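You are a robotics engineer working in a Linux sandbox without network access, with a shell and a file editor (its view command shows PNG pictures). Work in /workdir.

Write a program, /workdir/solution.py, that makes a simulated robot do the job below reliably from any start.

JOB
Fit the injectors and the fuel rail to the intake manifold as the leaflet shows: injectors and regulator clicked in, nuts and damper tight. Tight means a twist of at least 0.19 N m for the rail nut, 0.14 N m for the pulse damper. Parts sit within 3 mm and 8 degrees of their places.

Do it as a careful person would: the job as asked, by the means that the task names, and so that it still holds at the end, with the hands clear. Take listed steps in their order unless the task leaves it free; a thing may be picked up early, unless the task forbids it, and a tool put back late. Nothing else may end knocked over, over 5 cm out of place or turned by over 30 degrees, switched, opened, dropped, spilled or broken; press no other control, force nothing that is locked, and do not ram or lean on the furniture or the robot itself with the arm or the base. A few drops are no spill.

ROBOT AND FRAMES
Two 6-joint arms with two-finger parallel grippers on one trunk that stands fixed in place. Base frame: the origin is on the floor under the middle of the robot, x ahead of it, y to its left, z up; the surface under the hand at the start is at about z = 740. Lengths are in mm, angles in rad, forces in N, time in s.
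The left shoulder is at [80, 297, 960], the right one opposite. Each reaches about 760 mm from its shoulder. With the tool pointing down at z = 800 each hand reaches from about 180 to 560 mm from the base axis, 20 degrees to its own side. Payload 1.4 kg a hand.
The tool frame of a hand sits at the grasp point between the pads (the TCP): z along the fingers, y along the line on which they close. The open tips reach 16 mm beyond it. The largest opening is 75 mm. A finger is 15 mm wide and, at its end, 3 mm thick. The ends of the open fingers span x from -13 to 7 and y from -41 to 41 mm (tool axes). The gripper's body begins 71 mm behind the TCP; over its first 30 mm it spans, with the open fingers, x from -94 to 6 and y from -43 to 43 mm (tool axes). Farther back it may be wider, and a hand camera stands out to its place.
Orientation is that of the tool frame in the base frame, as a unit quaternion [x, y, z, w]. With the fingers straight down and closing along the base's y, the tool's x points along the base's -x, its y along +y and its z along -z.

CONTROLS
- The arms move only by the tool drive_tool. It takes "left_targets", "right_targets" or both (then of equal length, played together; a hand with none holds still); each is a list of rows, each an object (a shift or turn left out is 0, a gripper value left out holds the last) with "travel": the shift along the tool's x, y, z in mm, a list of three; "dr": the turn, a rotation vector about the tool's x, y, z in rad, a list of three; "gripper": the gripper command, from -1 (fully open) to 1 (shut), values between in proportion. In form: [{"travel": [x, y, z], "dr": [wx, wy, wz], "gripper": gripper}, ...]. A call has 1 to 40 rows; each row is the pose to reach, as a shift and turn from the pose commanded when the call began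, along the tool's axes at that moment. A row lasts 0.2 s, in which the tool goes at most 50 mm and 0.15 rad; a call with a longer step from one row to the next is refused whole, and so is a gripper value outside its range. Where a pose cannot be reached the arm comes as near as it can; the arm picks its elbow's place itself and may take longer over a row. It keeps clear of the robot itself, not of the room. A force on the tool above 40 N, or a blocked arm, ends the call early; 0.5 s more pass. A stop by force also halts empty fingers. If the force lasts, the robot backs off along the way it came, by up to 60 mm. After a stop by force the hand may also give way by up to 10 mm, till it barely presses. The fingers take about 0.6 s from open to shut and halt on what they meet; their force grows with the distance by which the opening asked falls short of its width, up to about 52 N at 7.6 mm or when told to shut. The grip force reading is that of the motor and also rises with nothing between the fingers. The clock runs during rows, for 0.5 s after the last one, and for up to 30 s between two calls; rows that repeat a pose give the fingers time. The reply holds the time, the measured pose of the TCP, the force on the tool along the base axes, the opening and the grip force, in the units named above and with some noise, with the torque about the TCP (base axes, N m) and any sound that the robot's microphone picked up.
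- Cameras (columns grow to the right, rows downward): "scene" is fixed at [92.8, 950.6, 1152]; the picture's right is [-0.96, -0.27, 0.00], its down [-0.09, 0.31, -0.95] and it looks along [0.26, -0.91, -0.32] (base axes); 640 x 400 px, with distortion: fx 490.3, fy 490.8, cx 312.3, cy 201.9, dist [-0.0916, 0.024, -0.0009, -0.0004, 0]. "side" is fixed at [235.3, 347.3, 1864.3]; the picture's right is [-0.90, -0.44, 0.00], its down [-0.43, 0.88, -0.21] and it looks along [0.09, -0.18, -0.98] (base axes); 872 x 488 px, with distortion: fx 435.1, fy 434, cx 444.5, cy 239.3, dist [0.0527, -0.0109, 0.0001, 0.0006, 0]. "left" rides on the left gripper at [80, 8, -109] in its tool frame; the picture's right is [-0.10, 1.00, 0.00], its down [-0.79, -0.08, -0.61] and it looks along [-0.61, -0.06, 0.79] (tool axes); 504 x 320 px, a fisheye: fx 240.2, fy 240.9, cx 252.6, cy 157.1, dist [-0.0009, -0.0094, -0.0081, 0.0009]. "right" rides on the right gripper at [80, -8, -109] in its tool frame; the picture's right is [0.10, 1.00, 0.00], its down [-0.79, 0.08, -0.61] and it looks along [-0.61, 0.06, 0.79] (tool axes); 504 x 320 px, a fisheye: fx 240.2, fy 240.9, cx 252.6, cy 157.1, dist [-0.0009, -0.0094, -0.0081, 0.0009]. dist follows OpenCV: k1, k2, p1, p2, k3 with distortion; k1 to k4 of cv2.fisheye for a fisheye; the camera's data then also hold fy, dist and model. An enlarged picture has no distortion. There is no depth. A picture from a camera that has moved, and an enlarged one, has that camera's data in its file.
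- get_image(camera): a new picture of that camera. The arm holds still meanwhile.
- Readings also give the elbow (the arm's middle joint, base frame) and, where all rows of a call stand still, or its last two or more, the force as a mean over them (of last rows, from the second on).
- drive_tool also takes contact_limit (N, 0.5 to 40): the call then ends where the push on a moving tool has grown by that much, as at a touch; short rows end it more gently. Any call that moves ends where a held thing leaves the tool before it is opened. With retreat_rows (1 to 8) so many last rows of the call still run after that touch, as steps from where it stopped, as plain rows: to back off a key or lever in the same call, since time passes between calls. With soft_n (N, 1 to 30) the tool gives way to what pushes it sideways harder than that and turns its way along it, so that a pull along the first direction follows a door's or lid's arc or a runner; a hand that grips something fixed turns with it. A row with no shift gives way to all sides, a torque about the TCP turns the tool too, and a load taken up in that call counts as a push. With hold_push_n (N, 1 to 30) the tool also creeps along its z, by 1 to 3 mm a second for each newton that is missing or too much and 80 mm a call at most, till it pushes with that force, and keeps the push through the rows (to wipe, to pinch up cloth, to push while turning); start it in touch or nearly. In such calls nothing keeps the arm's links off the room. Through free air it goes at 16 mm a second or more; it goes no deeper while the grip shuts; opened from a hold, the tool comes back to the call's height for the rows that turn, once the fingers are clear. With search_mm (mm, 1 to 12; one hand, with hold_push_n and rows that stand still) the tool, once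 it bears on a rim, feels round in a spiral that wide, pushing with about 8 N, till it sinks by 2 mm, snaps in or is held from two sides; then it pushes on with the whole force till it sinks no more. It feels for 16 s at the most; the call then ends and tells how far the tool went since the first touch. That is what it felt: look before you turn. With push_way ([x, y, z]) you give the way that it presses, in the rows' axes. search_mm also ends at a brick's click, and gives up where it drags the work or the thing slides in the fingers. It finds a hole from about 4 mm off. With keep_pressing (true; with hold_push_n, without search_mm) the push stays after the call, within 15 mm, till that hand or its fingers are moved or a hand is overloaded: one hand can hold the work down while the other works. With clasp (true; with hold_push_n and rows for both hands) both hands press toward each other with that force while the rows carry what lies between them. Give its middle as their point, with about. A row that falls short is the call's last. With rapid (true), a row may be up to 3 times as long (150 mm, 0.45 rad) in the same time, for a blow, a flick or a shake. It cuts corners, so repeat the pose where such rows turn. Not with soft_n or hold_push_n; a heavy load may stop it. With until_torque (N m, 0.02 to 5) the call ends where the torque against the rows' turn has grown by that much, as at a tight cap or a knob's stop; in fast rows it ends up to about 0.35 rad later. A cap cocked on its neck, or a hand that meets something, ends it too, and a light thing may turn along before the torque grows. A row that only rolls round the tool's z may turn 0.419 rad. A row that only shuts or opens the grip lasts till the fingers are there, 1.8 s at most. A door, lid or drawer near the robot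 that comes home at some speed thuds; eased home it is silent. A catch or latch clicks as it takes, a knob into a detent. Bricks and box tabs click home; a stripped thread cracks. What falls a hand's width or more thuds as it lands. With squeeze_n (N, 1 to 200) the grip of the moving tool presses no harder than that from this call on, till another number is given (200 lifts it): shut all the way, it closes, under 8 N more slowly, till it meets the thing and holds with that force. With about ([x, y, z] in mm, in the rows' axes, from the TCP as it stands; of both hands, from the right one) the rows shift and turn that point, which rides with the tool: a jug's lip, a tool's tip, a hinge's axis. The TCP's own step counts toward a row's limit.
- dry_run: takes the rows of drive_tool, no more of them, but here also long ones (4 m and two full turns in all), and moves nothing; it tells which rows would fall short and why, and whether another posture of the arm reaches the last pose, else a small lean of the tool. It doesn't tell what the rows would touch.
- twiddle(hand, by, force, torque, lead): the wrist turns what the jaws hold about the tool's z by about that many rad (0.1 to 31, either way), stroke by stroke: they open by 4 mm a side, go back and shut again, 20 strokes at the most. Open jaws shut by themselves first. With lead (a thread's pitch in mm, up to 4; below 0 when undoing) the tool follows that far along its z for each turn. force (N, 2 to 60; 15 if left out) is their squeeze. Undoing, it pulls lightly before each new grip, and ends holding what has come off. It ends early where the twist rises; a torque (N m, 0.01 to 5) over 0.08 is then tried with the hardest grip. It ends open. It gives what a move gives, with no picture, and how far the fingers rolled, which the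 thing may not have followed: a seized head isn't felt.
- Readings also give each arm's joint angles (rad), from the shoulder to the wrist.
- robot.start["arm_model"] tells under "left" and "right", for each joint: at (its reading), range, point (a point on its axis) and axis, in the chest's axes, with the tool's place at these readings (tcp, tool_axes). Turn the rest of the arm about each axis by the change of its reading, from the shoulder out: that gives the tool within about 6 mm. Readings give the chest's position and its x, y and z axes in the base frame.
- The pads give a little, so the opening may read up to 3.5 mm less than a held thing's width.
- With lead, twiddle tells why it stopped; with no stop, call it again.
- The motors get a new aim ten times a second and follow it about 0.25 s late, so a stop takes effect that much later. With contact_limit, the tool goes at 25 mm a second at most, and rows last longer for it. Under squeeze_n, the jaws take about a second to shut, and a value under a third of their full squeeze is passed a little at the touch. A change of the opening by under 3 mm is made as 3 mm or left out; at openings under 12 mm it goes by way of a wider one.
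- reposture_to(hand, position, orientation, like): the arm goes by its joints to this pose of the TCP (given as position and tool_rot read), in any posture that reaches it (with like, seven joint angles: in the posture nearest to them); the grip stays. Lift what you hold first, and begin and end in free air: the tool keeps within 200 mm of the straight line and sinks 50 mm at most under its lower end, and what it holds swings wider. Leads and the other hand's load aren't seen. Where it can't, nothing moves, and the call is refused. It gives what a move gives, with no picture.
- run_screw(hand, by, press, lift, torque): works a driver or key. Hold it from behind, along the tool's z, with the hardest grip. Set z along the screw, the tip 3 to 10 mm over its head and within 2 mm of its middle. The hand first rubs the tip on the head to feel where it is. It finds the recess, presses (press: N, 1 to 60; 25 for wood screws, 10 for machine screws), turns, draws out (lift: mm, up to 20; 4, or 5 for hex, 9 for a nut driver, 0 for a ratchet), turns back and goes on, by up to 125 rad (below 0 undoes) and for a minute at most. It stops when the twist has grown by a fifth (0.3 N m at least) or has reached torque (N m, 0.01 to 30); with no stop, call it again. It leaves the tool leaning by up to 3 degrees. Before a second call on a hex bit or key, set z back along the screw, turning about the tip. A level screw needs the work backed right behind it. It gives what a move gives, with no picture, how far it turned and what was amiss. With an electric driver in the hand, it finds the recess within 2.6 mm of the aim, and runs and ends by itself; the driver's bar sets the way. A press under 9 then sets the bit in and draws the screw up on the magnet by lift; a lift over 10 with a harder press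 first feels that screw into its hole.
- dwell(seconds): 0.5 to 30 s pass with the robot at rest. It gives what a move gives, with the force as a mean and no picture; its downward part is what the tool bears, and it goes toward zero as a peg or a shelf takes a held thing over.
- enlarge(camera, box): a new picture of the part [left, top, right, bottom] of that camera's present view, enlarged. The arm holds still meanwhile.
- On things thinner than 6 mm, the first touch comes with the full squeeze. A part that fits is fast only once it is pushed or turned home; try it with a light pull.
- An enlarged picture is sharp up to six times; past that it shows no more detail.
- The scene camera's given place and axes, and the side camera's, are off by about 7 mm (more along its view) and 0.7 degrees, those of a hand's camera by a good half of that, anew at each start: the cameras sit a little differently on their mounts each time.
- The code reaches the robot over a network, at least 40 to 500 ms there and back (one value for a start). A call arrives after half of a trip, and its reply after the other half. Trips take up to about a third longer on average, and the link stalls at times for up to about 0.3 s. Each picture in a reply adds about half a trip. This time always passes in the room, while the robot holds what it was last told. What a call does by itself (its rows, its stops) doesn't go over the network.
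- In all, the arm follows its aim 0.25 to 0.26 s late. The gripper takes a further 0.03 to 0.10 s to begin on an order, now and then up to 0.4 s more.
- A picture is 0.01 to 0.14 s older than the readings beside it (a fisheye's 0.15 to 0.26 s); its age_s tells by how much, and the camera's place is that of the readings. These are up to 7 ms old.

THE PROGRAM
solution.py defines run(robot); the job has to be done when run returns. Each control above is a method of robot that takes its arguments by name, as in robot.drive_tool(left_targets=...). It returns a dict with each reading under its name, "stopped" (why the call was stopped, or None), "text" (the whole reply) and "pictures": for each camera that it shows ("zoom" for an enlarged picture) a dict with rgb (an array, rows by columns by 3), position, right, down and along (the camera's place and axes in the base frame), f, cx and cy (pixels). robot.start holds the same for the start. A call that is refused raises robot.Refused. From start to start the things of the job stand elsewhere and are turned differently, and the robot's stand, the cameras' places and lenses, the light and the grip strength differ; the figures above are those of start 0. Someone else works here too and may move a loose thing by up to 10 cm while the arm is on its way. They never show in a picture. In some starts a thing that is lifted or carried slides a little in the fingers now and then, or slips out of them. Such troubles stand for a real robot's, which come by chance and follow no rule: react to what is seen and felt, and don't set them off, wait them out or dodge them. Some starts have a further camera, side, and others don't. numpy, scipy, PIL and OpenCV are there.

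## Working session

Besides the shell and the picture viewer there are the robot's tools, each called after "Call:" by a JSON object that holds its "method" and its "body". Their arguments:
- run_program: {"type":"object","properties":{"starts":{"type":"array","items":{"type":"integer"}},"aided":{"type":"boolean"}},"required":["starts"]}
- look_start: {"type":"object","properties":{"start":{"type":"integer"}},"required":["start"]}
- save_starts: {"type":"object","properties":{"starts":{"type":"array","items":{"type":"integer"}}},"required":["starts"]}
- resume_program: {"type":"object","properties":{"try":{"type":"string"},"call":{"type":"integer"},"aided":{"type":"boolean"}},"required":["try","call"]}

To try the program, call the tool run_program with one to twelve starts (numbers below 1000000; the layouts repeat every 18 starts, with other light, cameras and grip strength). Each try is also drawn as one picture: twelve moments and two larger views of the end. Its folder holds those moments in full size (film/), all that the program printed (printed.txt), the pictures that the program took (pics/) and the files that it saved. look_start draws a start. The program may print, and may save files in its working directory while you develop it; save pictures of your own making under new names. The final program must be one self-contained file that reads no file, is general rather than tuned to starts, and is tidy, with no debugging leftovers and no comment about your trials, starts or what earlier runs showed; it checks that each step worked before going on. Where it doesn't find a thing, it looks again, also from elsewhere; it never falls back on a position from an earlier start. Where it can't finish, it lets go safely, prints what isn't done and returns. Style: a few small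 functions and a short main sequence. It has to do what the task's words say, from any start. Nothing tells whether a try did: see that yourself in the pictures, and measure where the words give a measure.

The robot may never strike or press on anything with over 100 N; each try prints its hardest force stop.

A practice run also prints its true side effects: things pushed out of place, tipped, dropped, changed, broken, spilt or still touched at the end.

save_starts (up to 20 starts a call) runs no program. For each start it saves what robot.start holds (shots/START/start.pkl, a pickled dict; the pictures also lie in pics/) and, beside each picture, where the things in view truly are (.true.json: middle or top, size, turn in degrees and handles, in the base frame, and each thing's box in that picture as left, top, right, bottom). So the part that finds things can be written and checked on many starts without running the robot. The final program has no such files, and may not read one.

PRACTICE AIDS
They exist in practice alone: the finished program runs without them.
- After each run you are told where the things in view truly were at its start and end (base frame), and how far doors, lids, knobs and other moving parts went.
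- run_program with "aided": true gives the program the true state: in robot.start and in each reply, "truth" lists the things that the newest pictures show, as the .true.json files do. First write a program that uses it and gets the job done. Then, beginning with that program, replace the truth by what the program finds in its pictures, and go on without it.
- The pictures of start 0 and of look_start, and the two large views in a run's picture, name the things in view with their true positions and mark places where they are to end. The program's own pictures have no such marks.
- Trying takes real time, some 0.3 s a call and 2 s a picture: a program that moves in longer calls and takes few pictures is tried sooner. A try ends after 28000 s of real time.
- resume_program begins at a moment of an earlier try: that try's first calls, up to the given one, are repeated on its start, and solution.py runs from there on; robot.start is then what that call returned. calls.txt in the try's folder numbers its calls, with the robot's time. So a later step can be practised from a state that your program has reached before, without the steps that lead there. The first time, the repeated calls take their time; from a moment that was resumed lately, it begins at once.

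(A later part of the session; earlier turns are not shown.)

```bash
cd /workdir && cat src/f_sight.py src/g_find.py
```

```text
# ---------------------------------------------------------------- finding things

@functools.lru_cache(maxsize=8)
def edge_maps(view, blur):
    """For each of eight directions, how much more of an edge across it each pixel is than its surroundings."""
    dx, dy = (cv2.Sobel(view.smooth, cv2.CV_32F, *order) / 4 for order in ((1, 0), (0, 1)))
    xx, xy, yy = ((a * b).sum(-1) for a, b in ((dx, dx), (dx, dy), (dy, dy)))
    maps = []
    for a in np.arange(8) * np.pi / 8:
        share = (xx * np.cos(a) ** 2 + xy * np.sin(2 * a) + yy * np.sin(a) ** 2) / (xx + yy + 1e-9)
        edge = (share ** 3 * (xx + yy) / (xx + yy + 0.04)).astype(np.float32)
        maps.append(cv2.GaussianBlur(edge, (0, 0), blur) - cv2.blur(edge, (41, 41)))
    return np.array(maps)


def screens_for(view, but):
    """What may hide a thing in a view, with poses in the camera's frame."""
    back = inverse(view.at)
    others = [(thing.shape, back @ thing.at) for thing in view.arm.things if thing is not but]
    other_hand = view.arm.other
    return view.hand + others + [(shape, back @ other_hand.at) for shape in (fingers(round(other_hand.gap)), HAND_BODY)]


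def edge_scores(view, maps, outline, pixels):
    """How well an outline lies on edges, for many places in the picture of its points."""
    bins = np.round(np.arctan2(outline.normal[:, 1], outline.normal[:, 0]) * 8 / np.pi).astype(int) % 8
    whole = np.clip(pixels.round().astype(int), 0, view.size - 1)
    return (maps[bins, whole[..., 1], whole[..., 0]] * view.inside(pixels)).sum(-1) / (len(bins) + 5)


def sureness(outlines):
    sure = np.concatenate([outline.sure for outline in outlines])
    return sure.sum() / (len(sure) + 8)


def first_sight(view, manifold, reach):
    """The sureness, pose and doubt of a camera, when both it and the manifold's place are hardly known."""
    maps, guesses, fits = edge_maps(view, 2.2), [], []
    shifts = grid(np.arange(-reach, reach, 4.5), np.arange(-1.4 * reach, 1.4 * reach, 4.5), [0])
    for yaw in np.arange(-0.24, 0.25, 0.04):
        at = manifold.at @ upright([0, 0, 0], yaw)
        outline = Outline(view, manifold.shape, inverse(view.at) @ at, step=14)
        scores = edge_scores(view, maps, outline, view.project(apply(at, outline.points) + shifts[:, None]))
        guesses += [(scores[i], shifted(at, shifts[i])) for i in np.argsort(-scores)[:60]]
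    for _, at in apart(guesses, 25)[:8]:
        camera = manifold.at @ inverse(at) @ view.at
        swings = [difference(camera, turned(camera, axis * 1e-3, manifold.middle)) * 70 for axis in np.eye(3)]
        root = np.transpose([*np.eye(6)[:3] * 12, *swings])
        numbers, doubt, outlines = fit(
            lambda x: [(view, manifold.shape, inverse(nudged(camera, root @ x)) @ manifold.at, view.hand)],
            np.ones(6), [22, 16, 10, 5])
        fits.append((sureness(outlines), nudged(camera, root @ numbers), root @ doubt @ root.T))
    return max(fits, key=lambda found: found[0])


def apart(guesses, gap):
    """The best guesses (score, pose), without those that lie near a better one."""
    kept = []
    for score, at in sorted(guesses, key=lambda guess: -guess[0]):
        if all(norm(at[:3, 3] - other[:3, 3]) + 40 * norm(at[:3, :3] - other[:3, :3]) > gap for _, other in kept):
            kept.append((score, at))
    return kept


def play_of(thing, spread=None):
    """The axes, in a thing's frame, along and about which its pose is in doubt, and by how much."""
    if not thing.arm:
        return pose(thing.shape.middle), spread or [0.6, 0.6, 0.5, 0.004, 0.01, 0.003]
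    tool, spine = inverse(thing.hold), thing.kind.spine[:3, 2]
    axes = frame(apply(tool, PINCH), spine, np.cross(tool[:3, 1], spine))
    return axes, [3, 1, 5, 0.01, 0.05, 0.03] if thing.kind is RAIL else [2, 1, 2, 0.02, 0.06, 0.04]


def measure(views, thing=None, spread=None):
    """Fits the cameras, and a thing, to the manifold and to what is fitted to it, all at once. Tells how well."""
    arms, things = list(dict.fromkeys(view.arm for view in views)), views[0].arm.things
    free = [other for other in things if other is thing or other.fitted and other.kind is RAIL]
    shown = [things[0], *free] + [other for other in things if other.fitted and other.kind is INJECTOR and other not in free]
    roots, plays = [arm.root() for arm in arms], [play_of(other, spread if other is thing else None) for other in free]
    screens = {(view, other): screens_for(view, other) for view in views for other in shown}

    def poses(x):
        steps = iter(x.reshape(-1, 6))
        at = {arm: nudged(arm.at @ arm.mount, root @ next(steps)) for arm, root in zip(arms, roots)}
        for other, (axes, _) in zip(free, plays):
            base = at[other.arm] @ inverse(other.arm.mount) @ other.hold if other.arm else other.rest
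            at[other] = base @ nudged(axes, next(steps)) @ inverse(axes)
        return at

    def placed(x):
        at = poses(x)
        backs = {arm: inverse(at[arm]) for arm in arms}
        return [(view, other.shape, backs[view.arm] @ at.get(other, other.rest), screens[view, other])
                for view in views for other in shown]

    spread, best = np.concatenate([np.ones(6 * len(arms))] + [play for _, play in plays]), (0,)
    for start in np.r_[0, np.ones(5)][:, None] * np.random.default_rng(0).normal(0, spread, (6, len(spread))):
        numbers, doubt, outlines = fit(placed, spread, [9, 5, 2.5, 1.2], start)
        groups = [[o for o in outlines if o.view.arm is arm and o.shape is not (thing and thing.shape)] for arm in arms]
        groups += [outlines[shown.index(thing)::len(shown)]] if thing else []
        best = max(best, (min(sureness(group) for group in groups), numbers, doubt), key=lambda found: found[0])
        if best[0] > 0.5:
            break
    if best[0] > 0.38:
        at = poses(best[1])
        for i, (arm, root) in enumerate(zip(arms, roots)):
            arm.learn(at[arm], root @ best[2][6 * i:6 * i + 6, 6 * i:6 * i + 6] @ root.T)
        for other in free:
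            other.rest, other.hold = at[other], inverse(other.arm.at) @ at[other] if other.arm else None
        for view in views:
            view.at = at[view.arm]
    return best[0]


def pictures(arm, points, size):
    """A whole picture, and enlarged ones of those points that the camera can see."""
    arm.rest()
    whole = arm.picture()
    return [whole] + [arm.picture(point, size) for point in np.array(points)[in_sight(whole, points)]]


def fit_mount(arm):
    """Learns from the fingers' outlines how the camera sits on the hand."""
    views = []
    for gap in (22, 75):
        arm.jaws(gap)
        arm.rest()
        views.append((arm.picture(apply(arm.at, [-8, 0, 0]), 125), fingers(round(arm.gap, 1))))
    mount = arm.mount
    numbers, _, outlines = fit(lambda x: [(view, shape, inverse(nudged(mount, x)), [], 1.0) for view, shape in views],
                               [3] * 3 + [0.005] * 3, [8, 4, 1.8, 1])
    if sureness(outlines) > 0.4:
        arm.mount = nudged(mount, numbers)


# ---------------------------------------------------------------- finding loose things

# Each colour's ranges of hue, saturation and brightness, measured from the manifold's grey.
COLOURS = {"green": (135, 161, 0.33, 9, -9, 9), "red": (-8, 20, 0.4, 9, -9, 9), "orange": (25, 44, 0.48, 9, -9, 9),
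           "wood": (43, 72, 0.2, 0.75, -9, 9), "gold": (63, 110, 0.5, 1.3, -9, 9), "yellow": (70, 95, 1.1, 9, -9, 9),
           "black": (-180, 180, 0, 0.35, -9, -0.9), "dark": (-180, 180, 0, 0.35, -9, -0.55),
           "white": (-180, 180, 0, 0.15, 0.05, 9)}
BASES = (MANIFOLD, SEAL_BOARD, FITTINGS_BOARD, RAIL_REST)


@functools.lru_cache(maxsize=64)
def open_pixels(view):
    """Which pixels the hand does not cover."""
    mask, (shape, local) = np.ones(view.rgb.shape[:2], np.float32), view.hand[0]
    for solid in shape:
        cv2.fillConvexPoly(mask, cv2.convexHull(view.pixels(apply(local, solid.corners)).astype(np.int32)), 0)
    return mask


@functools.lru_cache(maxsize=64)
def coloured(view, colour):
    r, g, b = np.moveaxis(view.smooth - view.arm.grey, -1, 0)
    values = np.degrees(np.arctan2(g - b, r - g)), np.hypot(g - b, r - g), (r + g + b) / 3
    ranges = np.reshape(COLOURS[colour], (3, 2))
    return open_pixels(view) * np.all([(v >= low) & (v <= high) for v, (low, high) in zip(values, ranges)], axis=0)


def in_sight(view, points):
    pixels = view.project(points)
    return view.inside(pixels, 2) & (sample(open_pixels(view), pixels[None])[0] > 0.5)


def first_hit(things, starts, rays):
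    """Where rays that run downward meet the table or what stands on it as a base."""
    heights = np.arange(TABLE + 75, TABLE - 0.5, -1.0)
    points = starts[..., None, :] + rays[..., None, :] * ((heights - starts[..., 2:]) / rays[..., 2:])[..., None]
    hit = points[..., 2] <= TABLE
    for thing in things:
        if thing.kind in BASES:
            hit |= (thing.shape.distance(apply(inverse(thing.at), points.reshape(-1, 3)), 1) <= 0).reshape(hit.shape)
    return points[np.arange(len(points)), hit.argmax(-1)]


def ground(things, points):
    return first_hit(things, np.reshape(points, (-1, 3)), -Z)[:, 2]


def spots(view, kind, count=6):
    """The likeliest places of a thing of this kind, by its colour, that no known thing explains."""
    things, eye = view.arm.things, view.at[:3, 3]
    middle = view.rays(view.size * [0.5, 0.2 if view.model == "fisheye" else 0.5])[0]
    size = view.focal[0] * min(kind.paint.std(0).max() * 0.7, 30) * max(-middle[2], 0.3) / (eye[2] - TABLE)
    share = cv2.GaussianBlur(coloured(view, kind.colour), (0, 0), size)
    tops = (share == ndimage.maximum_filter(share, int(3 * size) + 3)) & (share > 0.08)
    pixels = np.argwhere(tops)[np.argsort(-share[tops])][:80, ::-1]
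    rays = view.rays(np.vstack([view.centre, pixels]))[1:]
    rays = rays[view.inside(pixels, 2) & (rays[:, 2] < -0.3)]
    hits = first_hit(things, eye, rays)
    places = hits + rays * apply(kind.rests[0], kind.paint)[:, 2].mean() / rays[:, 2:]
    free = (np.abs(apply(inverse(things[0].at), places)[:, :2] - [115, 0]) < [325, 650]).all(1)
    for thing in things:
        local = [apply(inverse(thing.at), points) for points in (places, hits)]
        if thing.kind.colour == kind.colour:
            free &= ~thing.shape.hides(local[1], apply(inverse(thing.at), eye)) & (thing.shape.distance(local[1], 10) > 3)
        if thing.kind not in BASES:
            free &= thing.shape.distance(local[0], 10) > 2
    return places[free][:count]


def grain_of(kind):
    return float(np.clip(kind.shape.reach / 24, 0.9, 6))


def scan(view, kind, place, rests, yaws=(-np.pi, np.pi)):
    """Guesses (score, pose) of how a thing of the kind rests with its coloured part near a place."""
    grain, scale = grain_of(kind), view.focal[0] / norm(place - view.at[:3, 3])
    edges = edge_maps(view, round(max(grain * scale * 0.8, 1) * 2) / 2)
    colour = cv2.GaussianBlur(coloured(view, kind.colour), (0, 0), max(grain * scale * 0.5, 0.7))
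    shifts, painted = grid(*[np.arange(-10, 11) * grain] * 2), []
    level = np.median(ground(view.arm.things, place + grid([-4, 0, 4], [-4, 0, 4], [0])))

    def pixels(points):
        here = view.project(points)
        return here + np.tensordot(shifts, [view.project(points + axis) - here for axis in (X, Y)], 1)

    for rest in rests:
        twins = max(1, sum(rest[2, :3] @ twin[:3, :3] @ rest[2, :3] > 0.999 for twin in kind.twins))
        step = 2.5 * grain / kind.shape.reach if twins < 12 else 7
        for yaw in np.arange(yaws[0], min(yaws[1], yaws[0] + 2 * np.pi / twins), step):
            at = upright(Z * level, yaw) @ rest
            at = shifted(at, (place - apply(at, kind.paint).mean(0)) * [1, 1, 0])
            painted.append((sample(colour, pixels(apply(at, kind.paint))).mean(1), at))
    enough, guesses = 0.7 * max(shares.max() for shares, _ in painted), []
    for shares, at in painted:
        if shares.max() >= enough:
            outline = Outline(view, kind.shape, inverse(view.at) @ at, step=2.2 * grain)
            scores = edge_scores(view, edges, outline, pixels(apply(at, outline.points))) + 0.15 * shares
            guesses.append((scores.max(), shifted(at, np.r_[shifts[scores.argmax()], 0])))
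    return apart(guesses, 8 * grain)


def refine(views, thing, spread, spans, axes=None, play=1.5):
    """Fits a thing's pose, which is in doubt by a spread along and about some axes. Returns its quality and pose.

    Pictures taken from elsewhere than the first may each be off by some play.
    """
    shape, at, middle = thing.shape, thing.at, thing.middle
    axes = pose(middle) if axes is None else axes
    screens = [screens_for(view, thing) for view in views]
    apart_from_first = [norm(view.at[:3, 3] - views[0].at[:3, 3]) > 5 for view in views]

    def moved(x):
        return nudged(axes, x[:6]) @ inverse(axes) @ at

    def placed(x):
        offsets = iter(x[6:].reshape(-1, 3))
        return [(view, shape, inverse(view.at) @ shifted(moved(x), next(offsets) if off else 0), hiding)
                for view, off, hiding in zip(views, apart_from_first, screens)]

    numbers, _, outlines = fit(placed, np.r_[spread, [play] * 3 * sum(apart_from_first)], spans)
    return sureness(outlines) * min(1, 0.5 + tint(views, thing, moved(numbers))), moved(numbers)


def tint(views, thing, at):
    """The share of a thing's coloured part that shows its colour."""
    points, shares = apply(at, thing.kind.paint), []
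    for view in views:
        seen = in_sight(view, points)
        for other in view.arm.things:
            if other is not thing:
                seen &= ~other.shape.hides(*[apply(inverse(other.at), p) for p in (points, view.at[:3, 3])])
        shares += list(sample(coloured(view, thing.kind.colour), view.project(points)[None])[0][seen])
    return sum(shares) / (len(shares) + 3)


def identify(views, kind, guesses, known=(0, None)):
    """The best quality and pose that a thing of the kind has, of some guesses and one that is known."""
    grain, slack = grain_of(kind), 0.25 if kind in (INJECTOR, REGULATOR) else 0.06 if kind is RAIL else 0.012
    spread, found = [3 * grain, 3 * grain, 2 + 20 * slack, slack, slack, 0.2], [known]
    for _, at in guesses:
        points = apply(at, kind.skin)
        best = sorted(views, key=lambda view: -in_sight(view, points).mean() / norm(view.at[:3, 3] - at[:3, 3]))[:4]
        found.append(refine(best, Thing(kind, at), spread, [3 * grain, 1.8 * grain, 0.7 * grain]))
    return max(found, key=lambda pair: pair[0])


def find_large(views, kind):
    """The best quality and pose of a large thing, from whole pictures."""
    seeds = [(view, place) for view in views for place in spots(view, kind, 2)]
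    ring = kind.shape.reach * 0.8 * spun(12)[:, :3, 0]
    seeds.sort(key=lambda seed: seed[0].rays(seed[0].project(seed[1]))[0, 2] - in_sight(seed[0], seed[1] + ring).mean())
    chosen = []
    for view, place in seeds:
        if sum(norm(place - other) < 100 for _, other in chosen) < 2:
            chosen.append((view, place))
    return identify(views, kind, [guess for view, place in chosen[:6] for guess in scan(view, kind, place, kind.rests)[:2]])


def find_leaflet(views, manifold):
    places = apply(manifold.at, grid([280, 380], [-180, -60, 60, 180], [140]))
    best = sorted(views, key=lambda view: -in_sight(view, places - [70, 0, 130]).sum())[:2]
    guesses = [guess for view in best for place in places for guess in scan(view, LEAFLET, place, LEAFLET.rests, (-0.5, 0.5))]
    return identify(views, LEAFLET, apart(guesses, 40)[:6])
```

```bash
cd /workdir && cat src/h_survey.py src/i_plan.py
```

```text
# ---------------------------------------------------------------- the bench and what is on it

SEEN = 0.5
LARGE = {SEAL_BOARD: 0.4, FITTINGS_BOARD: 0.4, RAIL: 0.45, RAIL_REST: 0.5, LEAFLET: 0.4}
PARTS = {SEAL: 4, INJECTOR: 4, SPACER: 2, NUT: 2, REGULATOR: 1, DAMPER: 1, RAIL: 1, DRIVER: 1}
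PINS = {SEAL: (SEAL_BOARD, [(-85, 48), (-61, 16), (-85, -16), (-61, -48)]),
        SPACER: (FITTINGS_BOARD, [(-75, 45.5), (-75, -4.5)]), NUT: (FITTINGS_BOARD, [(-15, 45.5), (-15, -4.5)]),
        DAMPER: (FITTINGS_BOARD, [(-45, -47)]), DRIVER: (FITTINGS_BOARD, [(69.5, -42)])}
LEANING = {INJECTOR: [lying(10 + 35 * abs(slope) - 40 * slope, slope, roll)
                      for slope in (-0.7, -0.35, 0, 0.35, 0.7) for roll in np.arange(8) * np.pi / 4],
           REGULATOR: [lying(20 - 20 * slope, slope, roll) for slope in (-0.8, 0.3) for roll in np.arange(8) * np.pi / 4]}


class Bench:
    """The two arms and the things that are known."""

    def __init__(self, robot):
        self.manifold = Thing(MANIFOLD, pose([480, -10, TABLE]))
        self.things = [self.manifold]
        self.arms = [Arm(robot, side, self.things) for side in ("left", "right")]
        self.arms[0].other, self.arms[1].other = self.arms[::-1]

    def all(self, kind):
        return [thing for thing in self.things if thing.kind is kind]

    def nearest_arms(self, point):
        return sorted(self.arms, key=lambda arm: norm(arm.shoulder[:3, 3] - point))


@contextlib.contextmanager
def keeping_high(arm):
    """Keeps the arm over the height of whatever may lie on the table."""
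    unknown = Thing(Kind("unknown", Box([200, -600, 0], [900, 900, 140])), pose(Z * TABLE))
    arm.things.append(unknown)
    try:
        yield unknown
    finally:
        arm.things.remove(unknown)


def view_from_above(arm, point, distance, slope, tried=()):
    with keeping_high(arm) as unknown:
        return go_and_see(arm, point, distance, slope, tried, unknown)


def first_look(arm, manifold, anchor):
    """Finds the manifold. The anchor arm says where it stands; the other learns where it is itself."""
    for out, across, tilt in ((370, 110, 0.15), (400, 180, 0.3), (330, 60, 0.1)):
        with keeping_high(arm):
            move(arm, pose([out, across * arm.sign, 1040], turn(-Z * 0.35 * arm.sign) @ DOWN @ turn(-Y * tilt)))
        arm.rest()
        view = arm.picture()
        sure, camera, doubt = first_sight(view, manifold, 150 if anchor else 70)
        if sure > SEEN:
            off = (apply(view.at @ inverse(camera), manifold.middle) - manifold.middle) * [anchor, anchor, 0]
            manifold.rest = shifted(manifold.rest, off)
            arm.doubt[:2, :2] += np.eye(2) * (30 if anchor else 10) ** 2
            return arm.learn(shifted(camera, off), doubt)
    raise Trouble("the manifold is not to be seen")


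def calibrate(arm, manifold, anchor):
    """Learns the arm's errors and its camera's grey from the manifold. Returns the pictures."""
    first_look(arm, manifold, anchor)
    point, views = apply(manifold.at, [20, 60 * arm.sign, 40]), []
    for slope in (0.8, 1.3, 0.6):
        if view_from_above(arm, point, 300, slope, [view.at[:3, 3] for view in views] + [arm.at[:3, 3]]):
            whole, *enlarged = pictures(arm, [point], 260)
            measure([whole, *enlarged])
            views.append(whole)
    casting = apply(manifold.at, np.r_[grid([-10, 10], range(-150, 150, 10), [37]), grid([100, 112], range(-150, 140, 10), [66])])
    arm.grey = np.median(np.vstack([sample(view.smooth, view.project(casting)[None])[0][in_sight(view, casting)]
                                    for view in views]), 0)
    if anchor:
        off = np.r_[-arm.error[:2], 0]
        arm.error[:2], manifold.rest = 0, shifted(manifold.rest, off)
        arm.set_read(arm.read)
        for view in views:
            view.at = shifted(view.at, off)
    return views


def sweep(arm, slope=1.3):
    """Wide pictures of the arm's half of the table."""
    views = []
    for x, y in ((340, 120), (340, 380), (540, 430), (720, 400), (620, 200)):
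        if view_from_above(arm, np.array([x, y * arm.sign, TABLE + 10]), 350, slope):
            arm.rest()
            views.append(arm.picture())
    return views


def survey(bench):
    """Calibrates the arms and finds the large things, then the small ones."""
    views = []
    for arm in bench.arms:
        with keeping_high(arm):
            park(arm)
        fit_mount(arm)
    for arm in bench.arms:
        views += calibrate(arm, bench.manifold, arm is bench.arms[0]) + sweep(arm)
        with keeping_high(arm):
            park(arm)
    for kind in LARGE:
        search(bench, kind, views)
    for kind in (DRIVER, SPACER, NUT, DAMPER, REGULATOR, SEAL, INJECTOR):
        search(bench, kind, views, on_pins(bench, kind))


def on_pins(bench, kind):
    """The places on the boards that are meant for things of the kind."""
    board_kind, pins = PINS.get(kind, (None, []))
    return [apply(board.at, [way * x, way * y, BOARD_TOP + kind.paint[:, 2].mean()]) for board in bench.all(board_kind)
            for way in np.sign(board.at[0, 0]) * np.array([1, -1]) for x, y in pins]


def likely_places(kind, views):
    """Where the colour of a kind shows, first where it does in most pictures."""
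    seen = np.vstack([np.zeros((0, 3))] + [spots(view, kind) for view in views])
    for _ in range(8):
        if len(seen):
            near = norm(seen[:, None] - seen, axis=-1) < 25
            crowd = near[near.sum(1).argmax()]
            yield np.median(seen[crowd], 0)
            seen = seen[~crowd]


def search(bench, kind, views, places=()):
    """Finds things of the kind at some places or where wide pictures hint at them. Tells whether all are known."""
    if kind in LARGE:
        quality, at = find_leaflet(views, bench.manifold) if kind is LEAFLET else find_large(views, kind)
        bench.things += [Thing(kind, at)] if quality > LARGE[kind] else []
        return bool(bench.all(kind))
    for place in itertools.chain(places, likely_places(kind, views)):
        if all(thing.shape.distance(apply(inverse(thing.at), [place]))[0] > 6 for thing in bench.all(kind)):
            quality, at = inspect(bench, kind, place)
            if quality > SEEN and all(norm(apply(at, kind.shape.middle) - thing.middle) > 10 for thing in bench.all(kind)):
                bench.things.append(Thing(kind, at))
        if len(bench.all(kind)) >= PARTS[kind]:
            return True
    return False


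def look_for(bench, kind, near=None):
    """Looks for missing things of a kind: round a place, then all over the table, each time from other sides."""
    tried = []
    for slope in (1.3, 1.0, 0.8) if near is not None else ():
        for arm in bench.nearest_arms(near):
            park(arm.other)
            if view_from_above(arm, np.r_[near[:2], TABLE + 20], 300, slope, tried):
                views = pictures(arm, [np.r_[near[:2], TABLE + 20]], 300)
                tried.append(views[0].at[:3, 3])
                if search(bench, kind, views):
                    return
                break
    for slope, arm in itertools.product((1.0, 1.45, 0.7), bench.arms):
        park(arm.other)
        if search(bench, kind, sweep(arm, slope), on_pins(bench, kind)):
            return
    raise Trouble(f"a {kind.name} is not to be found")


def close_view(bench, place, size, tried):
    """An enlarged picture of a place, from where an arm is if that will do, else from a new side."""
    around = place + grid([-15, 15], [-15, 15], [5])
    for arm in bench.nearest_arms(place):
        camera = arm.at @ arm.mount
        local = apply(inverse(camera), around)
        near = norm(local, axis=1).max() < 280 and (unit(local)[:, 2] > 0.85).all()
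        if tried or not near or fingers(round(arm.gap)).hides(apply(arm.mount, local), arm.mount[:3, 3]).any():
            park(arm.other)
            if not go_and_see(arm, place, 200, 1.15, tried):
                continue
            arm.rest()
        return arm.picture(place, size)


def recognise(views, kind, place, before):
    """The best quality and pose of a thing of the kind near a place, given the best one so far."""
    best = identify(views, kind, scan(views[0], kind, place, kind.rests)[:3] + ([before] if before[0] else []))
    for spot in spots(views[0], kind, 3):
        if best[0] < SEEN and 6 < norm(spot - place) < 45:
            best = identify(views, kind, scan(views[0], kind, spot, kind.rests)[:2], best)
    if kind in LEANING and len(views) > 1 and 0.25 < best[0] < 0.56:
        heading = np.arctan2(best[1][1, 2], best[1][0, 2])
        for yaw in (heading, heading + np.pi):
            guesses = scan(views[0], kind, apply(best[1], kind.paint).mean(0), LEANING[kind], (yaw - 0.45, yaw + 0.45))
            best = identify(views, kind, guesses[:3], best)
    return best


def inspect(bench, kind, place):
    """The best quality and pose of a thing of the kind at a place. What can lean is seen from two sides."""
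    views, best = [], (0, None)
    while len(views) < 3:
        view = close_view(bench, place, 2 * kind.shape.reach + 60, [view.at[:3, 3] for view in views])
        if view is None:
            break
        views.insert(0, view)
        best = recognise(views, kind, place, best)
        if best[0] < 0.25 or best[0] > SEEN and (kind not in LEANING or len(views) > 1):
            break
        place = apply(best[1], kind.paint).mean(0)
    return best


# ---------------------------------------------------------------- choosing grips

BACK, SLACK, LIFT = 40.0, 14.0, 30.0
PASSING, NEVER = 4.0, np.inf


@functools.lru_cache(maxsize=None)
def hand_shape(width):
    """The hand with its fingers anywhere between gripping a width and standing open round it."""
    return Shape(*fingers(width), *fingers(width + SLACK / 2)[:4], *fingers(width + SLACK), *HAND_BODY)


@functools.lru_cache(maxsize=None)
def grasps(kind):
    """The tool's poses, in a thing's frame, in which the fingers can grip it, and the widths that they grip."""
    tilts = np.arange(-10, 11) * 0.3 if kind.sides > 1 else np.arange(-1, 10) * 0.15
    tools, widths = [], []
    for (height, width), side, tilt in itertools.product(kind.stations, spun(kind.sides), tilts):
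        tool = kind.spine @ side @ pose(Z * height, DOWN @ turn(-Y * tilt)) @ pose(-PINCH)
        if hand_shape(width).distance(apply(inverse(tool), kind.skin), 1).min() > -0.4:
            tools.append(tool)
            widths.append(width)
    return np.array(tools), np.array(widths, float)


def strain(arm, *stages):
    """What it costs the arm to take the tool through some poses, of which there may be many alternatives."""
    ease = np.min([leeway(arm.angles(tools)) for tools in stages], 0)
    return np.where(ease > 0.05, 0.12 / np.maximum(ease, 0.05), NEVER)


def effort(arm, thing, tools, widths, lift):
    """What it costs to grip or let go of a resting thing, for each of many poses of the tool."""
    stages = [tools, tools @ pose(-Z * BACK), shifted(tools, Z * lift)]
    cost, widths = strain(arm, *stages), np.broadcast_to(widths, tools.shape[:-2])
    solids, room = obstacles(arm, thing, False), np.full(cost.shape, 25.0)
    for width in np.unique(widths):
        for stage, gap in zip([tools] + stages, np.round([width, width + SLACK, width + SLACK, width])):
            live = (cost < NEVER) & (widths == width) & (room > -1)
            if live.any():
                room[live] = np.minimum(room[live], room_for(arm, arm.angles(stage[live]), gap, solids))
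    lean = np.arccos(np.clip(-tools[..., 2, 2], -1, 1))
    return np.where(room > -1, cost + 5 / (np.maximum(room, -1) + 2) + lean ** 2, NEVER)


@functools.lru_cache(maxsize=None)
def meeting_poses():
    """Poses in the air between the arms, in which a thing's middle may change hands."""
    chance = np.random.default_rng(0)
    return pose(chance.uniform([300, -70, 930], [480, 70, 1080], (1200, 3)), Rotation.random(1200, chance).as_matrix())


def meeting_strain(arm, tools):
    """The strain of an arm that meets the other one; it keeps high and to its own side."""
    rear = apply(tools, [[-43, 0, -195], [90, 0, -120]])
    fine = (rear[..., 2].min(-1) > TABLE + 200) & (rear[..., 0, 1] * arm.sign > 40)
    cost = np.full(fine.shape, NEVER)
    cost[fine] = strain(arm, tools[fine], tools[fine] @ pose(-Z * BACK))
    return cost


def handovers(arm, kind, grasp, width):
    """For each grasp of the other arm, the cost of taking over a thing that is held so, and the thing's pose."""
    tools, widths = grasps(kind)
    places = meeting_poses() @ pose(-kind.shape.middle)
    giving = meeting_strain(arm, places @ grasp)
    best = np.argsort(giving)[:150]
    costs = giving[best, None] + meeting_strain(arm.other, places[best, None] @ tools)
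    cost = costs.min(0) + PASSING
    for taken in np.unique(widths):
        live = (cost < NEVER) & (widths == taken)
        for gap in (taken, taken + SLACK):
            hand, needs = hand_points(gap)
            if live.any():
                room = clearance(apply(tools[live], hand), needs, [(hand_shape(width), grasp)], floor=-np.inf)
                cost[live] += np.where(room > 2, 4 / np.maximum(room, 2), NEVER)
            live &= cost < NEVER
    return cost, places[best[costs.argmin(0)]]


def free_spots(bench, thing):
    """Places before the manifold, or on it, where a small thing can stand for the other arm to take."""
    points = apply(bench.manifold.at, grid(range(-150, 1, 15), range(-176, 177, 22), [400]))
    ring = (thing.shape.high[0] + 3) * spun(8)[:, :3, 0]
    levels = ground(bench.things, points[:, None] + ring).reshape(len(points), -1)
    points[:, 2] = levels.max(1)
    others = [(other.shape, other.at) for other in bench.things if other is not thing]
    room = clearance(points[:, None] + grid([0], [0], [30, 60]), 0.0, others, 30)
    cost = np.abs(points[:, 1]) / 50 + points[:, 0] / 100 - room / 4
    return pose([points[i] for i in np.argsort(cost) if np.ptp(levels[i]) < 1 and room[i] > 20][:6])


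class Plan:
    """The cheapest ways to bring a thing to one of some seats: at once, or by way of the other hand.

    A thing that is to be screwed on needs a grip that can turn it by a sweep.
    """

    def __init__(self, bench, thing, seats, lift, sweep=0.0):
        self.bench, self.thing, self.kind, self.lift, self.sweep = bench, thing, thing.kind, lift, sweep
        self.seats = (seats[:, None] @ (spun(24) if len(self.kind.twins) == 6 else self.kind.twins)).reshape(-1, 4, 4)
        self.tools, self.widths = grasps(self.kind)
        self.finish = {arm: self.finishing(arm, self.tools, self.widths).min(0) for arm in bench.arms}
        self.value = dict(self.finish)
        for arm in bench.arms:
            for i in np.argsort(self.finish[arm])[:3]:
                if self.kind.sides > 1 and self.finish[arm][i] < NEVER:
                    further = self.finish[arm][i] + handovers(arm, self.kind, self.tools[i], self.widths[i])[0]
                    self.value[arm.other] = np.minimum(self.value[arm.other], further)

    def finishing(self, arm, tools, widths):
        """For each seat and grasp, the cost of fitting the thing. A soft wrist pushes best from straight over it."""
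        costs = [effort(arm, self.thing, (self.seats @ upright(0 * Z, -a))[:, None] @ tools, widths, self.lift)
                 for a in np.unique([0, self.sweep])]
        wrists = apply(self.seats[:, None] @ tools, [-TCP - 35 * Z])[..., 0, :] - self.seats[:, None, :3, 3]
        return np.max(costs, 0) + (np.arccos(unit(wrists)[..., 2]) / 0.4) ** 2

    def stands(self):
        """Poses in which the thing can be set down, and for each arm the cost of going on from there."""
        stands = (free_spots(self.bench, self.thing)[:, None] @ self.kind.twins)
        tools = stands[:, :, None] @ self.tools
        return stands, {arm: (effort(arm, self.thing, tools, self.widths, LIFT) + self.finish[arm]).min((1, 2))
                        for arm in self.bench.arms}

    def passing(self, arm, grasp, width):
        """The cheapest way to give the thing to the other arm: its cost, the thing's pose and that arm's grasp."""
        if self.kind.sides > 1:
            cost, places = handovers(arm, self.kind, grasp, width)
            i = (cost + self.value[arm.other]).argmin()
            return cost[i] + self.value[arm.other][i], places[i], i
        stands, onward = self.stands
        cost = effort(arm, self.thing, stands @ grasp, width, LIFT) + onward[arm.other][:, None] + PASSING
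        return cost.min(), stands.reshape(-1, 4, 4)[cost.argmin()], None

    def pick(self, thing):
        """The cheapest way to take up a thing: its cost, the arm, the grasp and its width."""
        tools, options, best = self.kind.twins[:, None] @ self.tools, [], (NEVER, None, None, None)
        for arm in self.bench.arms:
            cost = effort(arm, thing, thing.at @ tools, self.widths, LIFT)
            options += [(cost[twin, i], arm, twin, i) for i, twin in enumerate(cost.argmin(0)) if cost[twin, i] < NEVER]
        least = {arm: PASSING + self.value[arm.other].min() for arm in self.bench.arms}
        options.sort(key=lambda option: option[0] + min(self.finish[option[1]][option[3]], least[option[1]]))
        for count, (cost, arm, twin, i) in enumerate(options):
            onward = self.finish[arm][i]
            if least[arm] < min(onward, best[0] - cost) and (count < 12 or best[0] == NEVER):
                onward = min(onward, self.passing(arm, self.tools[i], self.widths[i])[0])
            if cost + onward < best[0]:
                best = cost + onward, arm, tools[twin, i], self.widths[i]
        return best
```

```bash
cd /workdir && cat src/j_handle.py src/k_screw.py src/l_job.py src/m_main.py
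```

```text
# ---------------------------------------------------------------- taking and carrying

def pictures_of(arm, thing):
    arm.rest()
    if thing.kind is RAIL:
        return [arm.picture(), arm.picture(thing.middle, 150)]
    return [arm.picture(thing.middle, 2 * thing.shape.reach + 35)]


def look(arm, thing, doubt):
    """Measures a thing that the hand is about to grip, and which is in doubt by so many mm."""
    views, kind, before = pictures_of(arm, thing), thing.kind, thing.at
    slack = 0.05 if thing.arm or kind in LEANING else 0.012
    quality, at = refine(views, thing, [doubt] * 3 + [slack, slack, 0.06], [2 * doubt, doubt, 1.2])
    if quality < SEEN + 0.05:
        for shift in grid([-1, 1], [-1, 1], [0]) * doubt * 1.5:
            thing.put(shifted(before, shift))
            quality, at = max((quality, at), refine(views, thing, [doubt] * 3 + [0.08] * 3, [3 * doubt, doubt, 1.2]),
                              key=lambda found: found[0])
    thing.put(at if quality > SEEN - 0.1 else before)
    if quality <= SEEN - 0.1:
        raise Lost(thing)


def grip(arm, thing, grasp, width):
    """Shuts the fingers on a thing, looking at it on the way in."""
    arm.jaws(width + SLACK)
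    move(arm, thing.at @ grasp @ pose(-Z * BACK))
    for doubt, back in ((4, 14), (1.5, 0)):
        look(arm, thing, doubt)
        arm.slide(thing.at @ grasp @ pose(-Z * back), 0.5, 0.8)
    arm.jaws(0, thing.kind.squeeze)
    if not -5 < arm.gap - width < 3:
        let_go(arm, width)
        raise Trouble(f"the {arm.side} hand did not get the {thing.kind.name}")


def take(arm, thing, grasp, width):
    thing.arm, thing.hold, arm.load, arm.width = arm, inverse(grasp), thing, width


def ease_off(arm):
    arm.push(1)
    arm.drive([arm.angles(shifted(arm.at, Z * 1.5))] * 2)


def let_go(arm, width):
    """Opens the fingers and draws the hand back."""
    if arm.load and arm.load.arm is arm:
        arm.load.rest, arm.load.arm = arm.load.at, None
    arm.load = None
    arm.jaws(width + SLACK)
    arm.slide(arm.at @ pose(-Z * BACK), 0.6)


def check_hold(arm):
    """Measures how the thing sits in the fingers. From this one side, its distance is hard to tell."""
    thing, views = arm.load, pictures_of(arm, arm.load)
    (axes, spread), before = play_of(thing), thing.hold
    found = [refine(views, thing, np.multiply(spread, [0.3, 0.3, 0.3, 1, 1, 1]), [5, 2.5, 1], thing.at @ axes)]
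    if found[0][0] < SEEN and arm.gap > 3:
        for slip in np.random.default_rng(0).normal(0, spread, (14, 6)) * [2, 0, 2, 0, 4, 1]:
            thing.hold = before @ nudged(axes, slip) @ inverse(axes)
            quality, at = refine(views, thing, spread, [8, 4, 2, 1], thing.at @ axes)
            found.append((quality - 0.05, at))
    quality, at = max(found, key=lambda pair: pair[0])
    thing.hold = inverse(arm.at) @ at
    if arm.gap < 3 or quality < 0.25:
        thing.hold = before
        raise Lost(thing)
    return quality


def lift(arm):
    arm.slide(shifted(arm.at, Z * (LIFT + arm.load.sunk)), 0.4)
    arm.load.sunk = 0.0


def pick_up(arm, thing, grasp, width):
    park(arm.other)
    grip(arm, thing, grasp, width)
    take(arm, thing, grasp, width)
    lift(arm)
    check_hold(arm)


def hand_over(arm, place, grasp, width):
    thing = arm.load
    move(arm, place @ inverse(thing.hold))
    check_hold(arm)
    grip(arm.other, thing, grasp, width)
    take(arm.other, thing, grasp, width)
    let_go(arm, arm.width)
    park(arm)
    check_hold(arm.other)


def feet(kind, at):
    """The lowest points on a thing's upright axes."""
    points = PORTS if kind is RAIL else np.zeros((1, 3))
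    return apply(at, points + Z * kind.shape.high[2] * (at[2, 2] < 0))


def marks_on(thing, at):
    """The points of a thing that are to be looked at closely, and how wide."""
    return apply(at, STUDS + Z * 20 if thing.kind is RAIL else [thing.shape.middle]), min(2 * thing.shape.reach + 50, 190)


def line_up(arm, seat, entry, within, host):
    """Brings the held thing to just over the height at which it enters its seat on a host, seen by both hands' cameras.

    Returns the seat as it has been measured, and the arms that see it.
    """
    thing, kind, spot = arm.load, arm.load.kind, apply(inverse(host.at), seat[:3, 3])
    (marks, size), height = marks_on(thing, shifted(seat, Z * entry)), 18 if kind is RAIL else 10
    park(arm.other)
    move(arm, shifted(seat, Z * (entry + height)) @ inverse(thing.hold))
    middle = np.mean([*feet(kind, seat) + Z * entry, *marks], 0)
    tried = [(arm.at @ arm.mount)[:3, 3]]
    eyes = [arm, arm.other][:1 + go_and_see(arm.other, middle, 260, 0.55, tried, thing)]
    for count in range(8):
        expected = feet(kind, thing.at)
        while measure([view for one in eyes for view in pictures(one, marks, size)], thing) < 0.38:
            tried.append((arm.other.at @ arm.other.mount)[:3, 3])
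            if len(tried) > 3 or arm.gap < 3 or not go_and_see(arm.other, middle, 240, 0.7, tried, thing):
                raise Lost(thing)
            check_hold(arm)
        seat = pose(apply(host.at, spot), seat[:3, :3])
        off = feet(kind, thing.at) - feet(kind, seat)
        if height < 8 and norm(off[:, :2], axis=1).max() < within + 0.1 * count and np.ptp(off[:, 2]) < 3:
            break
        height = np.clip(1.5 + norm(feet(kind, thing.at) - expected, axis=1).max(), 2.5, height)
        arm.slide(shifted(seat, Z * (entry + height)) @ inverse(thing.hold), 0.5, 0.5)
    return seat, eyes


def set_down(arm, place):
    line_up(arm, place, 0, 2, arm.things[0])
    park(arm.other)
    arm.push(4, 2)
    ease_off(arm)
    let_go(arm, arm.width)


def fetch(bench, things, seats, entry, sweep=0.0):
    """Gets one of the things into a hand that can fit it to one of the seats. Returns that arm and seat."""
    plan = Plan(bench, things[0], seats, entry + 20, sweep)
    for _ in range(7):
        arm = next((thing.arm for thing in things if thing.arm), None)
        if arm is None:
            (cost, arm, grasp, width), thing = min(((plan.pick(thing), thing) for thing in things), key=lambda way: way[0][0])
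            if cost == NEVER:
                break
            plan.thing, things = thing, [thing]
            pick_up(arm, thing, grasp, width)
        grasp = inverse(arm.load.hold)
        costs = plan.finishing(arm, grasp[None], arm.width)[:, 0]
        onward, place, taking = plan.passing(arm, grasp, arm.width) if costs.min() > PASSING else (NEVER, None, None)
        if costs.min() < onward:
            return arm, plan.seats[costs.argmin()]
        if onward == NEVER:
            break
        if taking is None:
            set_down(arm, place)
        else:
            hand_over(arm, place, plan.tools[taking], plan.widths[taking])
    raise Trouble(f"there is no way to bring the {plan.kind.name} to its place")


# ---------------------------------------------------------------- screwing

LEAD, SIXTH = 1.25 / (2 * np.pi), np.pi / 3
ON_THREAD = [0.3, 0.3, 0.5, 0.02, 0.02, 0.1]


def best_strokes(arm, thing):
    """How well the arm can turn a thing on its thread, in which grasp, and the yaws at which a stroke begins and ends."""
    tools, yaws = grasps(thing.kind)[0], -np.arange(36) * SIXTH / 4
    leans = np.arccos(-tools[:, 2, 2])
    tools = shifted(tools, np.outer(6 * np.sin(leans) + 5.5 * np.cos(leans) - 5.5, Z))
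    q = arm.angles(pose(thing.at[:3, 3] - 6 * Z, turns(Z, yaws))[:, None] @ tools)
    ease, best = leeway(q), (-np.inf,)
    ease[ease > 0.07] *= room_for(arm, q[ease > 0.07], arm.gap, obstacles(arm, thing, False)) > -4
    for steps in (12, 8, 4):
        runs = np.lib.stride_tricks.sliding_window_view(ease, steps + 1, axis=0).min(-1)
        merit = np.where(runs > 0.07, np.minimum(runs, 0.25) - leans ** 2 + 0.05 * steps, -np.inf)
        first, grasp = np.unravel_index(merit.argmax(), merit.shape)
        best = max(best, (merit.max(), tools[grasp], yaws[first], yaws[first + steps]), key=lambda way: way[0])
    return best


def swing(arm, thing, grasp, by, pace, sink=0.0, **options):
    """Turns the hand clockwise round a thing's upright axis; tells whether it was stopped."""
    yaw, shares = yaw_of(arm.at @ inverse(grasp)), np.linspace(0, 1, int(abs(by) / pace) + 2)[1:]
    places = pose(thing.at[:3, 3] - np.outer(shares, Z * sink), turns(Z, yaw - by * shares))
    return arm.drive(arm.angles(places @ grasp), **options)


def tighten(arm, thing, torque, room):
    """Turns on in small steps, by some room at most, till the twist is a torque. Returns the greatest twist."""
    gap, twists = arm.gap, [0]
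    while len(twists) < room / 0.03 and max(twists) < torque and arm.gap < gap + 1:
        arm.drive(arm.angles(turned(arm.at, -Z * 0.03, thing.at[:3, 3])[None].repeat(3, 0)))
        twists.append(arm.moment[2])
    return max(twists)


def screw_down(bench, thing, seat, torque):
    """Screws a thing that has caught its thread down, stroke by stroke, till it is tight. Returns the arm."""
    (merit, *stroke), arm = max(((best_strokes(arm, thing), arm) for arm in bench.arms), key=lambda way: way[0][0])
    if merit == -np.inf:
        raise Trouble(f"there is no room to turn the {thing.kind.name}")
    (grasp, first, last), width = stroke, thing.kind.stations[0][1]
    idle, unseen_turn = [0.05], np.inf
    park(arm.other)
    for count in range(60):
        start = first - (first - yaw_of(thing.at) + 0.1) % SIXTH + 0.1 if thing.kind is NUT else first
        arm.jaws(width + SLACK)
        if count:
            swing(arm, thing, grasp, -2 - wrap(start - yaw_of(arm.at @ inverse(grasp)) - 2), 0.25, rapid=True)
        else:
            move(arm, upright(thing.at[:3, 3], start) @ grasp @ pose(-Z * 20))
        if unseen_turn > 12:
            unseen_turn, height = 0, thing.at[2, 3]
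            if measure(pictures(arm, [thing.middle], 70), thing, ON_THREAD) < 0.38:
                raise Lost(thing)
            thing.rest = upright([*seat[:2, 3], height], start)
        arm.slide(upright(thing.at[:3, 3], start) @ grasp, 0.5)
        arm.jaws(0)
        pace = 0.09 if thing.at[2, 3] - seat[2, 3] < 1.2 else 0.14
        stopped = swing(arm, thing, grasp, start - last, pace, 0.8, until_torque=0.6 * torque)
        left = wrap(yaw_of(arm.at @ inverse(grasp)) - last - 2) + 2
        needed = np.median(idle) + torque + 0.05
        tight = stopped and tighten(arm, thing, needed + 0.09, min(left + 0.1, 0.7)) > needed
        gone, unseen_turn = start - last - left, unseen_turn + start - last - left
        thing.rest = upright([*seat[:2, 3], max(thing.at[2, 3] - LEAD * gone, seat[2, 3])], yaw_of(arm.at @ inverse(grasp)))
        if tight:
            let_go(arm, width)
            return arm
        idle += [] if stopped else [arm.moment[2]]
    raise Trouble(f"the {thing.kind.name} does not come tight")


# ---------------------------------------------------------------- the job

class Step:
    """A step of the leaflet: a kind of part and its seats on the manifold or the rail.

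    The part enters its seat at a height over it, must be within some mm there and goes in under a push.
    Then it may have to be pressed till it clicks, or be screwed down a length of thread to a torque.
    """

    def __init__(self, kind, host, seats, entry, within, push=0.0, clicks=False, thread=0.0, torque=0.0):
        self.kind, self.host, self.seats, self.entry, self.within = kind, host, seats, entry, within
        self.push, self.clicks, self.thread, self.torque = push, clicks, thread, torque

    def open_seats(self, bench):
        host = bench.all(self.host)[0].at
        seats = pose(apply(host, self.seats[:, :3, 3]), self.seats[:, :3, :3])
        taken = [thing.at[:2, 3] for thing in bench.all(self.kind) if thing.fitted]
        return seats[[all(norm(seat[:2, 3] - place) > 10 for place in taken) for seat in seats]]


STEPS = [Step(SEAL, MANIFOLD, pose(PORTS + Z * PORT_FLOOR), 4.5, 0.6, 4),
         Step(INJECTOR, MANIFOLD, pose(PORTS + Z * 36), 19.5, 1.0, 6, clicks=True),
         Step(SPACER, MANIFOLD, pose(STUDS + Z * BOSS_TOP), 51, 0.8, 4),
         Step(RAIL, MANIFOLD, pose([Z * 103.3]), 17, 0.8, 6),
         Step(NUT, MANIFOLD, pose(STUDS + Z * 137.8), 10.2, 0.6, thread=7.4, torque=0.19),
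         Step(REGULATOR, RAIL, upright([SOCKET + Z * 35.3], -np.pi / 2), 9.7, 0.7, 9, clicks=True),
         Step(DAMPER, RAIL, pose([NIPPLE + Z * 37.5]), 9.5, 0.6, thread=4.2, torque=0.14)]


def enter(arm, step, seat, host):
    """Lowers the held part into its seat, or onto its thread. Returns the seat and the arms that see it."""
    thing, depth = arm.load, step.entry - 1.8 if step.torque else 2.5
    for attempt in range(4):
        seat, eyes = line_up(arm, seat, step.entry, step.within, host)
        later = np.array([seat, seat]) @ inverse(thing.hold) @ pose([0 * Z, -Z * BACK])
        if step.torque or room_for(arm, arm.angles(later), arm.gap, arm_solids(arm.other, arm.other.q, arm.other.gap)).min() < 15:
            park(arm.other)
            eyes = [arm]
        arm.push(4, (rise(thing, seat) - depth + 3) / 4 + 1)
        for _ in range(3 if step.push else 0):
            before = rise(thing, seat)
            arm.press(feet(thing.kind, thing.at).mean(0), step.push)
            arm.push(3, max(rise(thing, seat), 3) / 3)
            if not depth < rise(thing, seat) < before - 1.5:
                break
        if attempt and rise(thing, seat) > depth:
            arm.push(5, search_mm=3)
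        if rise(thing, seat) < depth:
            return seat, eyes
        arm.push(1)
        arm.slide(shifted(arm.at, Z * (step.entry + 10 - rise(thing, seat))), 0.4)
    raise Trouble(f"the {step.kind.name} does not go into its seat")


def rise(thing, seat):
    return (feet(thing.kind, thing.at) - feet(thing.kind, seat))[:, 2].mean()


def is_seated(eyes, thing, seat):
    """Looks with both hands' cameras whether a part that has been let go sits in its seat."""
    (marks, size), arm = marks_on(thing, thing.at), eyes[0]
    tried = [(one.at @ one.mount)[:3, 3] for one in eyes]
    for attempt in range(3):
        if attempt or len(eyes) < 2:
            eyes = [arm, arm.other][:1 + go_and_see(arm.other, marks.mean(0), 260, 0.6, tried, thing)]
            tried.append((arm.other.at @ arm.other.mount)[:3, 3])
        slack = 0.1 + 0.1 * attempt
        if measure([view for one in eyes for view in pictures(one, marks, size)], thing, [2, 2, 3, slack, slack, 0.05]) > 0.38:
            off = feet(thing.kind, thing.at) - feet(thing.kind, seat)
            return norm(off, axis=1).max() < 2.6 and angle(thing.at[:3, 2], seat[:3, 2]) < 0.1
    raise Lost(thing)


def press_flat(arm, thing):
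    """Presses with the shut fingertips on the highest point of a ring."""
    rim = apply(thing.at, thing.shape.middle + 8 * spun(24)[:, :3, 0]) + Z * thing.shape.middle[2]
    tips = apply(arm.at, [[-5, 0, 15.5], [7, 0, 15.5]])
    target = shifted(arm.at, rim[rim[:, 2].argmax()] + 3 * Z - [*tips.mean(0)[:2], tips[:, 2].min()])
    arm.jaws(5)
    arm.slide(target, 0.5, 0.8)
    arm.push(10, 1.5)
    arm.slide(target @ pose(-Z * BACK), 0.6)
    arm.jaws(40)


def fit_part(bench, step):
    """Fetches one part, fits it and checks that it sits."""
    loose = [thing for thing in bench.all(step.kind) if not thing.fitted]
    seats = shifted(step.open_seats(bench), Z * step.thread)
    arm, seat = fetch(bench, loose, seats, step.entry - step.thread, SIXTH * bool(step.thread))
    thing = arm.load
    seat, eyes = enter(arm, step, shifted(seat, -Z * step.thread), bench.all(step.host)[0])
    thing.sunk = step.entry
    if step.clicks and not any(arm.press(thing.at[:3, 3], force) for force in (23, 30, 33)):
        raise Trouble(f"the {step.kind.name} does not click in")
    if step.thread:
        swing(arm, thing, inverse(upright(thing.at[:3, 3], yaw_of(thing.at))) @ arm.at, SIXTH, 0.1,
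              hold_push_n=4, push_way=(-arm.at[2, :3]).tolist())
    ease_off(arm)
    let_go(arm, arm.width)
    if step.thread:
        thing.rest = upright(seat[:3, 3] + Z * step.thread, yaw_of(thing.at))
        eyes = [screw_down(bench, thing, seat, step.torque)]
    for _ in range(3):
        thing.fitted = is_seated(eyes, thing, seat) or step.clicks
        if thing.fitted or step.kind is not SEAL or norm(thing.at[:2, 3] - seat[:2, 3]) > 5:
            break
        press_flat(arm, thing)
    if not thing.fitted:
        raise Trouble(f"the {step.kind.name} does not sit in its place")
    if step.kind is INJECTOR:
        thing.rest = upright(seat[:3, 3], yaw_of(thing.at))


def put_away(bench, arm):
    """Lays what the hand holds on a free part of the table."""
    thing = arm.load
    places = apply(bench.manifold.at, grid(range(-160, 100, 30), range(-420, 421, 30), [0]))
    turnings = pose(rot=turns(Z, np.arange(12) * np.pi / 6) @ thing.at[:3, :3])
    turnings[:, :3, 3] = -apply(turnings, [thing.shape.middle])[:, 0]
    turnings[:, 2, 3] += 12 - apply(turnings, thing.kind.skin)[..., 2].min(1)
    poses = (pose(places)[:, None] @ turnings).reshape(-1, 4, 4)
    tools = poses @ inverse(thing.hold)
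    cost = effort(arm, thing, tools, round(arm.gap), LIFT) + np.abs(poses[:, 1, 3]) / 200
    room = clearance(apply(poses[cost < NEVER], thing.kind.skin), 0.0, obstacles(arm, other=False), 40, -np.inf)
    cost[cost < NEVER] += np.where(room > 3, 60 / np.maximum(room, 3), NEVER)
    if cost.min() == NEVER:
        raise Trouble(f"there is no room to lay the {thing.kind.name} down")
    park(arm.other)
    move(arm, tools[cost.argmin()])
    arm.push(3, 6)
    ease_off(arm)
    let_go(arm, arm.gap)


def recover(bench, trouble):
    """Frees the hands after a trouble. A thing that is lost is forgotten; returns where it was."""
    lost = trouble.thing if isinstance(trouble, Lost) else None
    for arm in bench.arms:
        arm.rest()
        if arm.load and arm.gap < 3:
            lost = arm.load
        if arm.load and arm.gap > 3 and arm.load.arm is arm:
            lift(arm)
        elif norm(arm.at[:3, 3] - home(arm)[:3, 3]) > 30:
            let_go(arm, max(arm.gap, 15))
    if lost and lost.arm:
        put_away(bench, lost.arm)
    if lost in bench.things and not lost.fitted:
        bench.things.remove(lost)
        return lost.middle
    return None


def carry_out(bench, step):
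    """Fits all the parts of a step, and tries again after a trouble."""
    near, troubles = None, 0
    while len(step.open_seats(bench)):
        try:
            if near is not None or all(thing.fitted for thing in bench.all(step.kind)):
                look_for(bench, step.kind, near)
            near = None
            fit_part(bench, step)
        except Trouble as trouble:
            print(f"Trouble: {trouble}.")
            troubles += 1
            if troubles > 8:
                raise
            near = recover(bench, trouble)


def clear_hands(bench):
    for arm in bench.arms:
        with contextlib.suppress(Trouble, arm.robot.Refused):
            if arm.load:
                put_away(bench, arm)
            park(arm)


def run(robot):
    bench, steps = Bench(robot), list(STEPS)
    try:
        survey(bench)
        while steps:
            carry_out(bench, steps[0])
            steps.pop(0)
    except (Trouble, robot.Refused) as trouble:
        print(f"Stopped: {trouble}. Not done: {', '.join(step.kind.name for step in steps)}.")
    clear_hands(bench)
```

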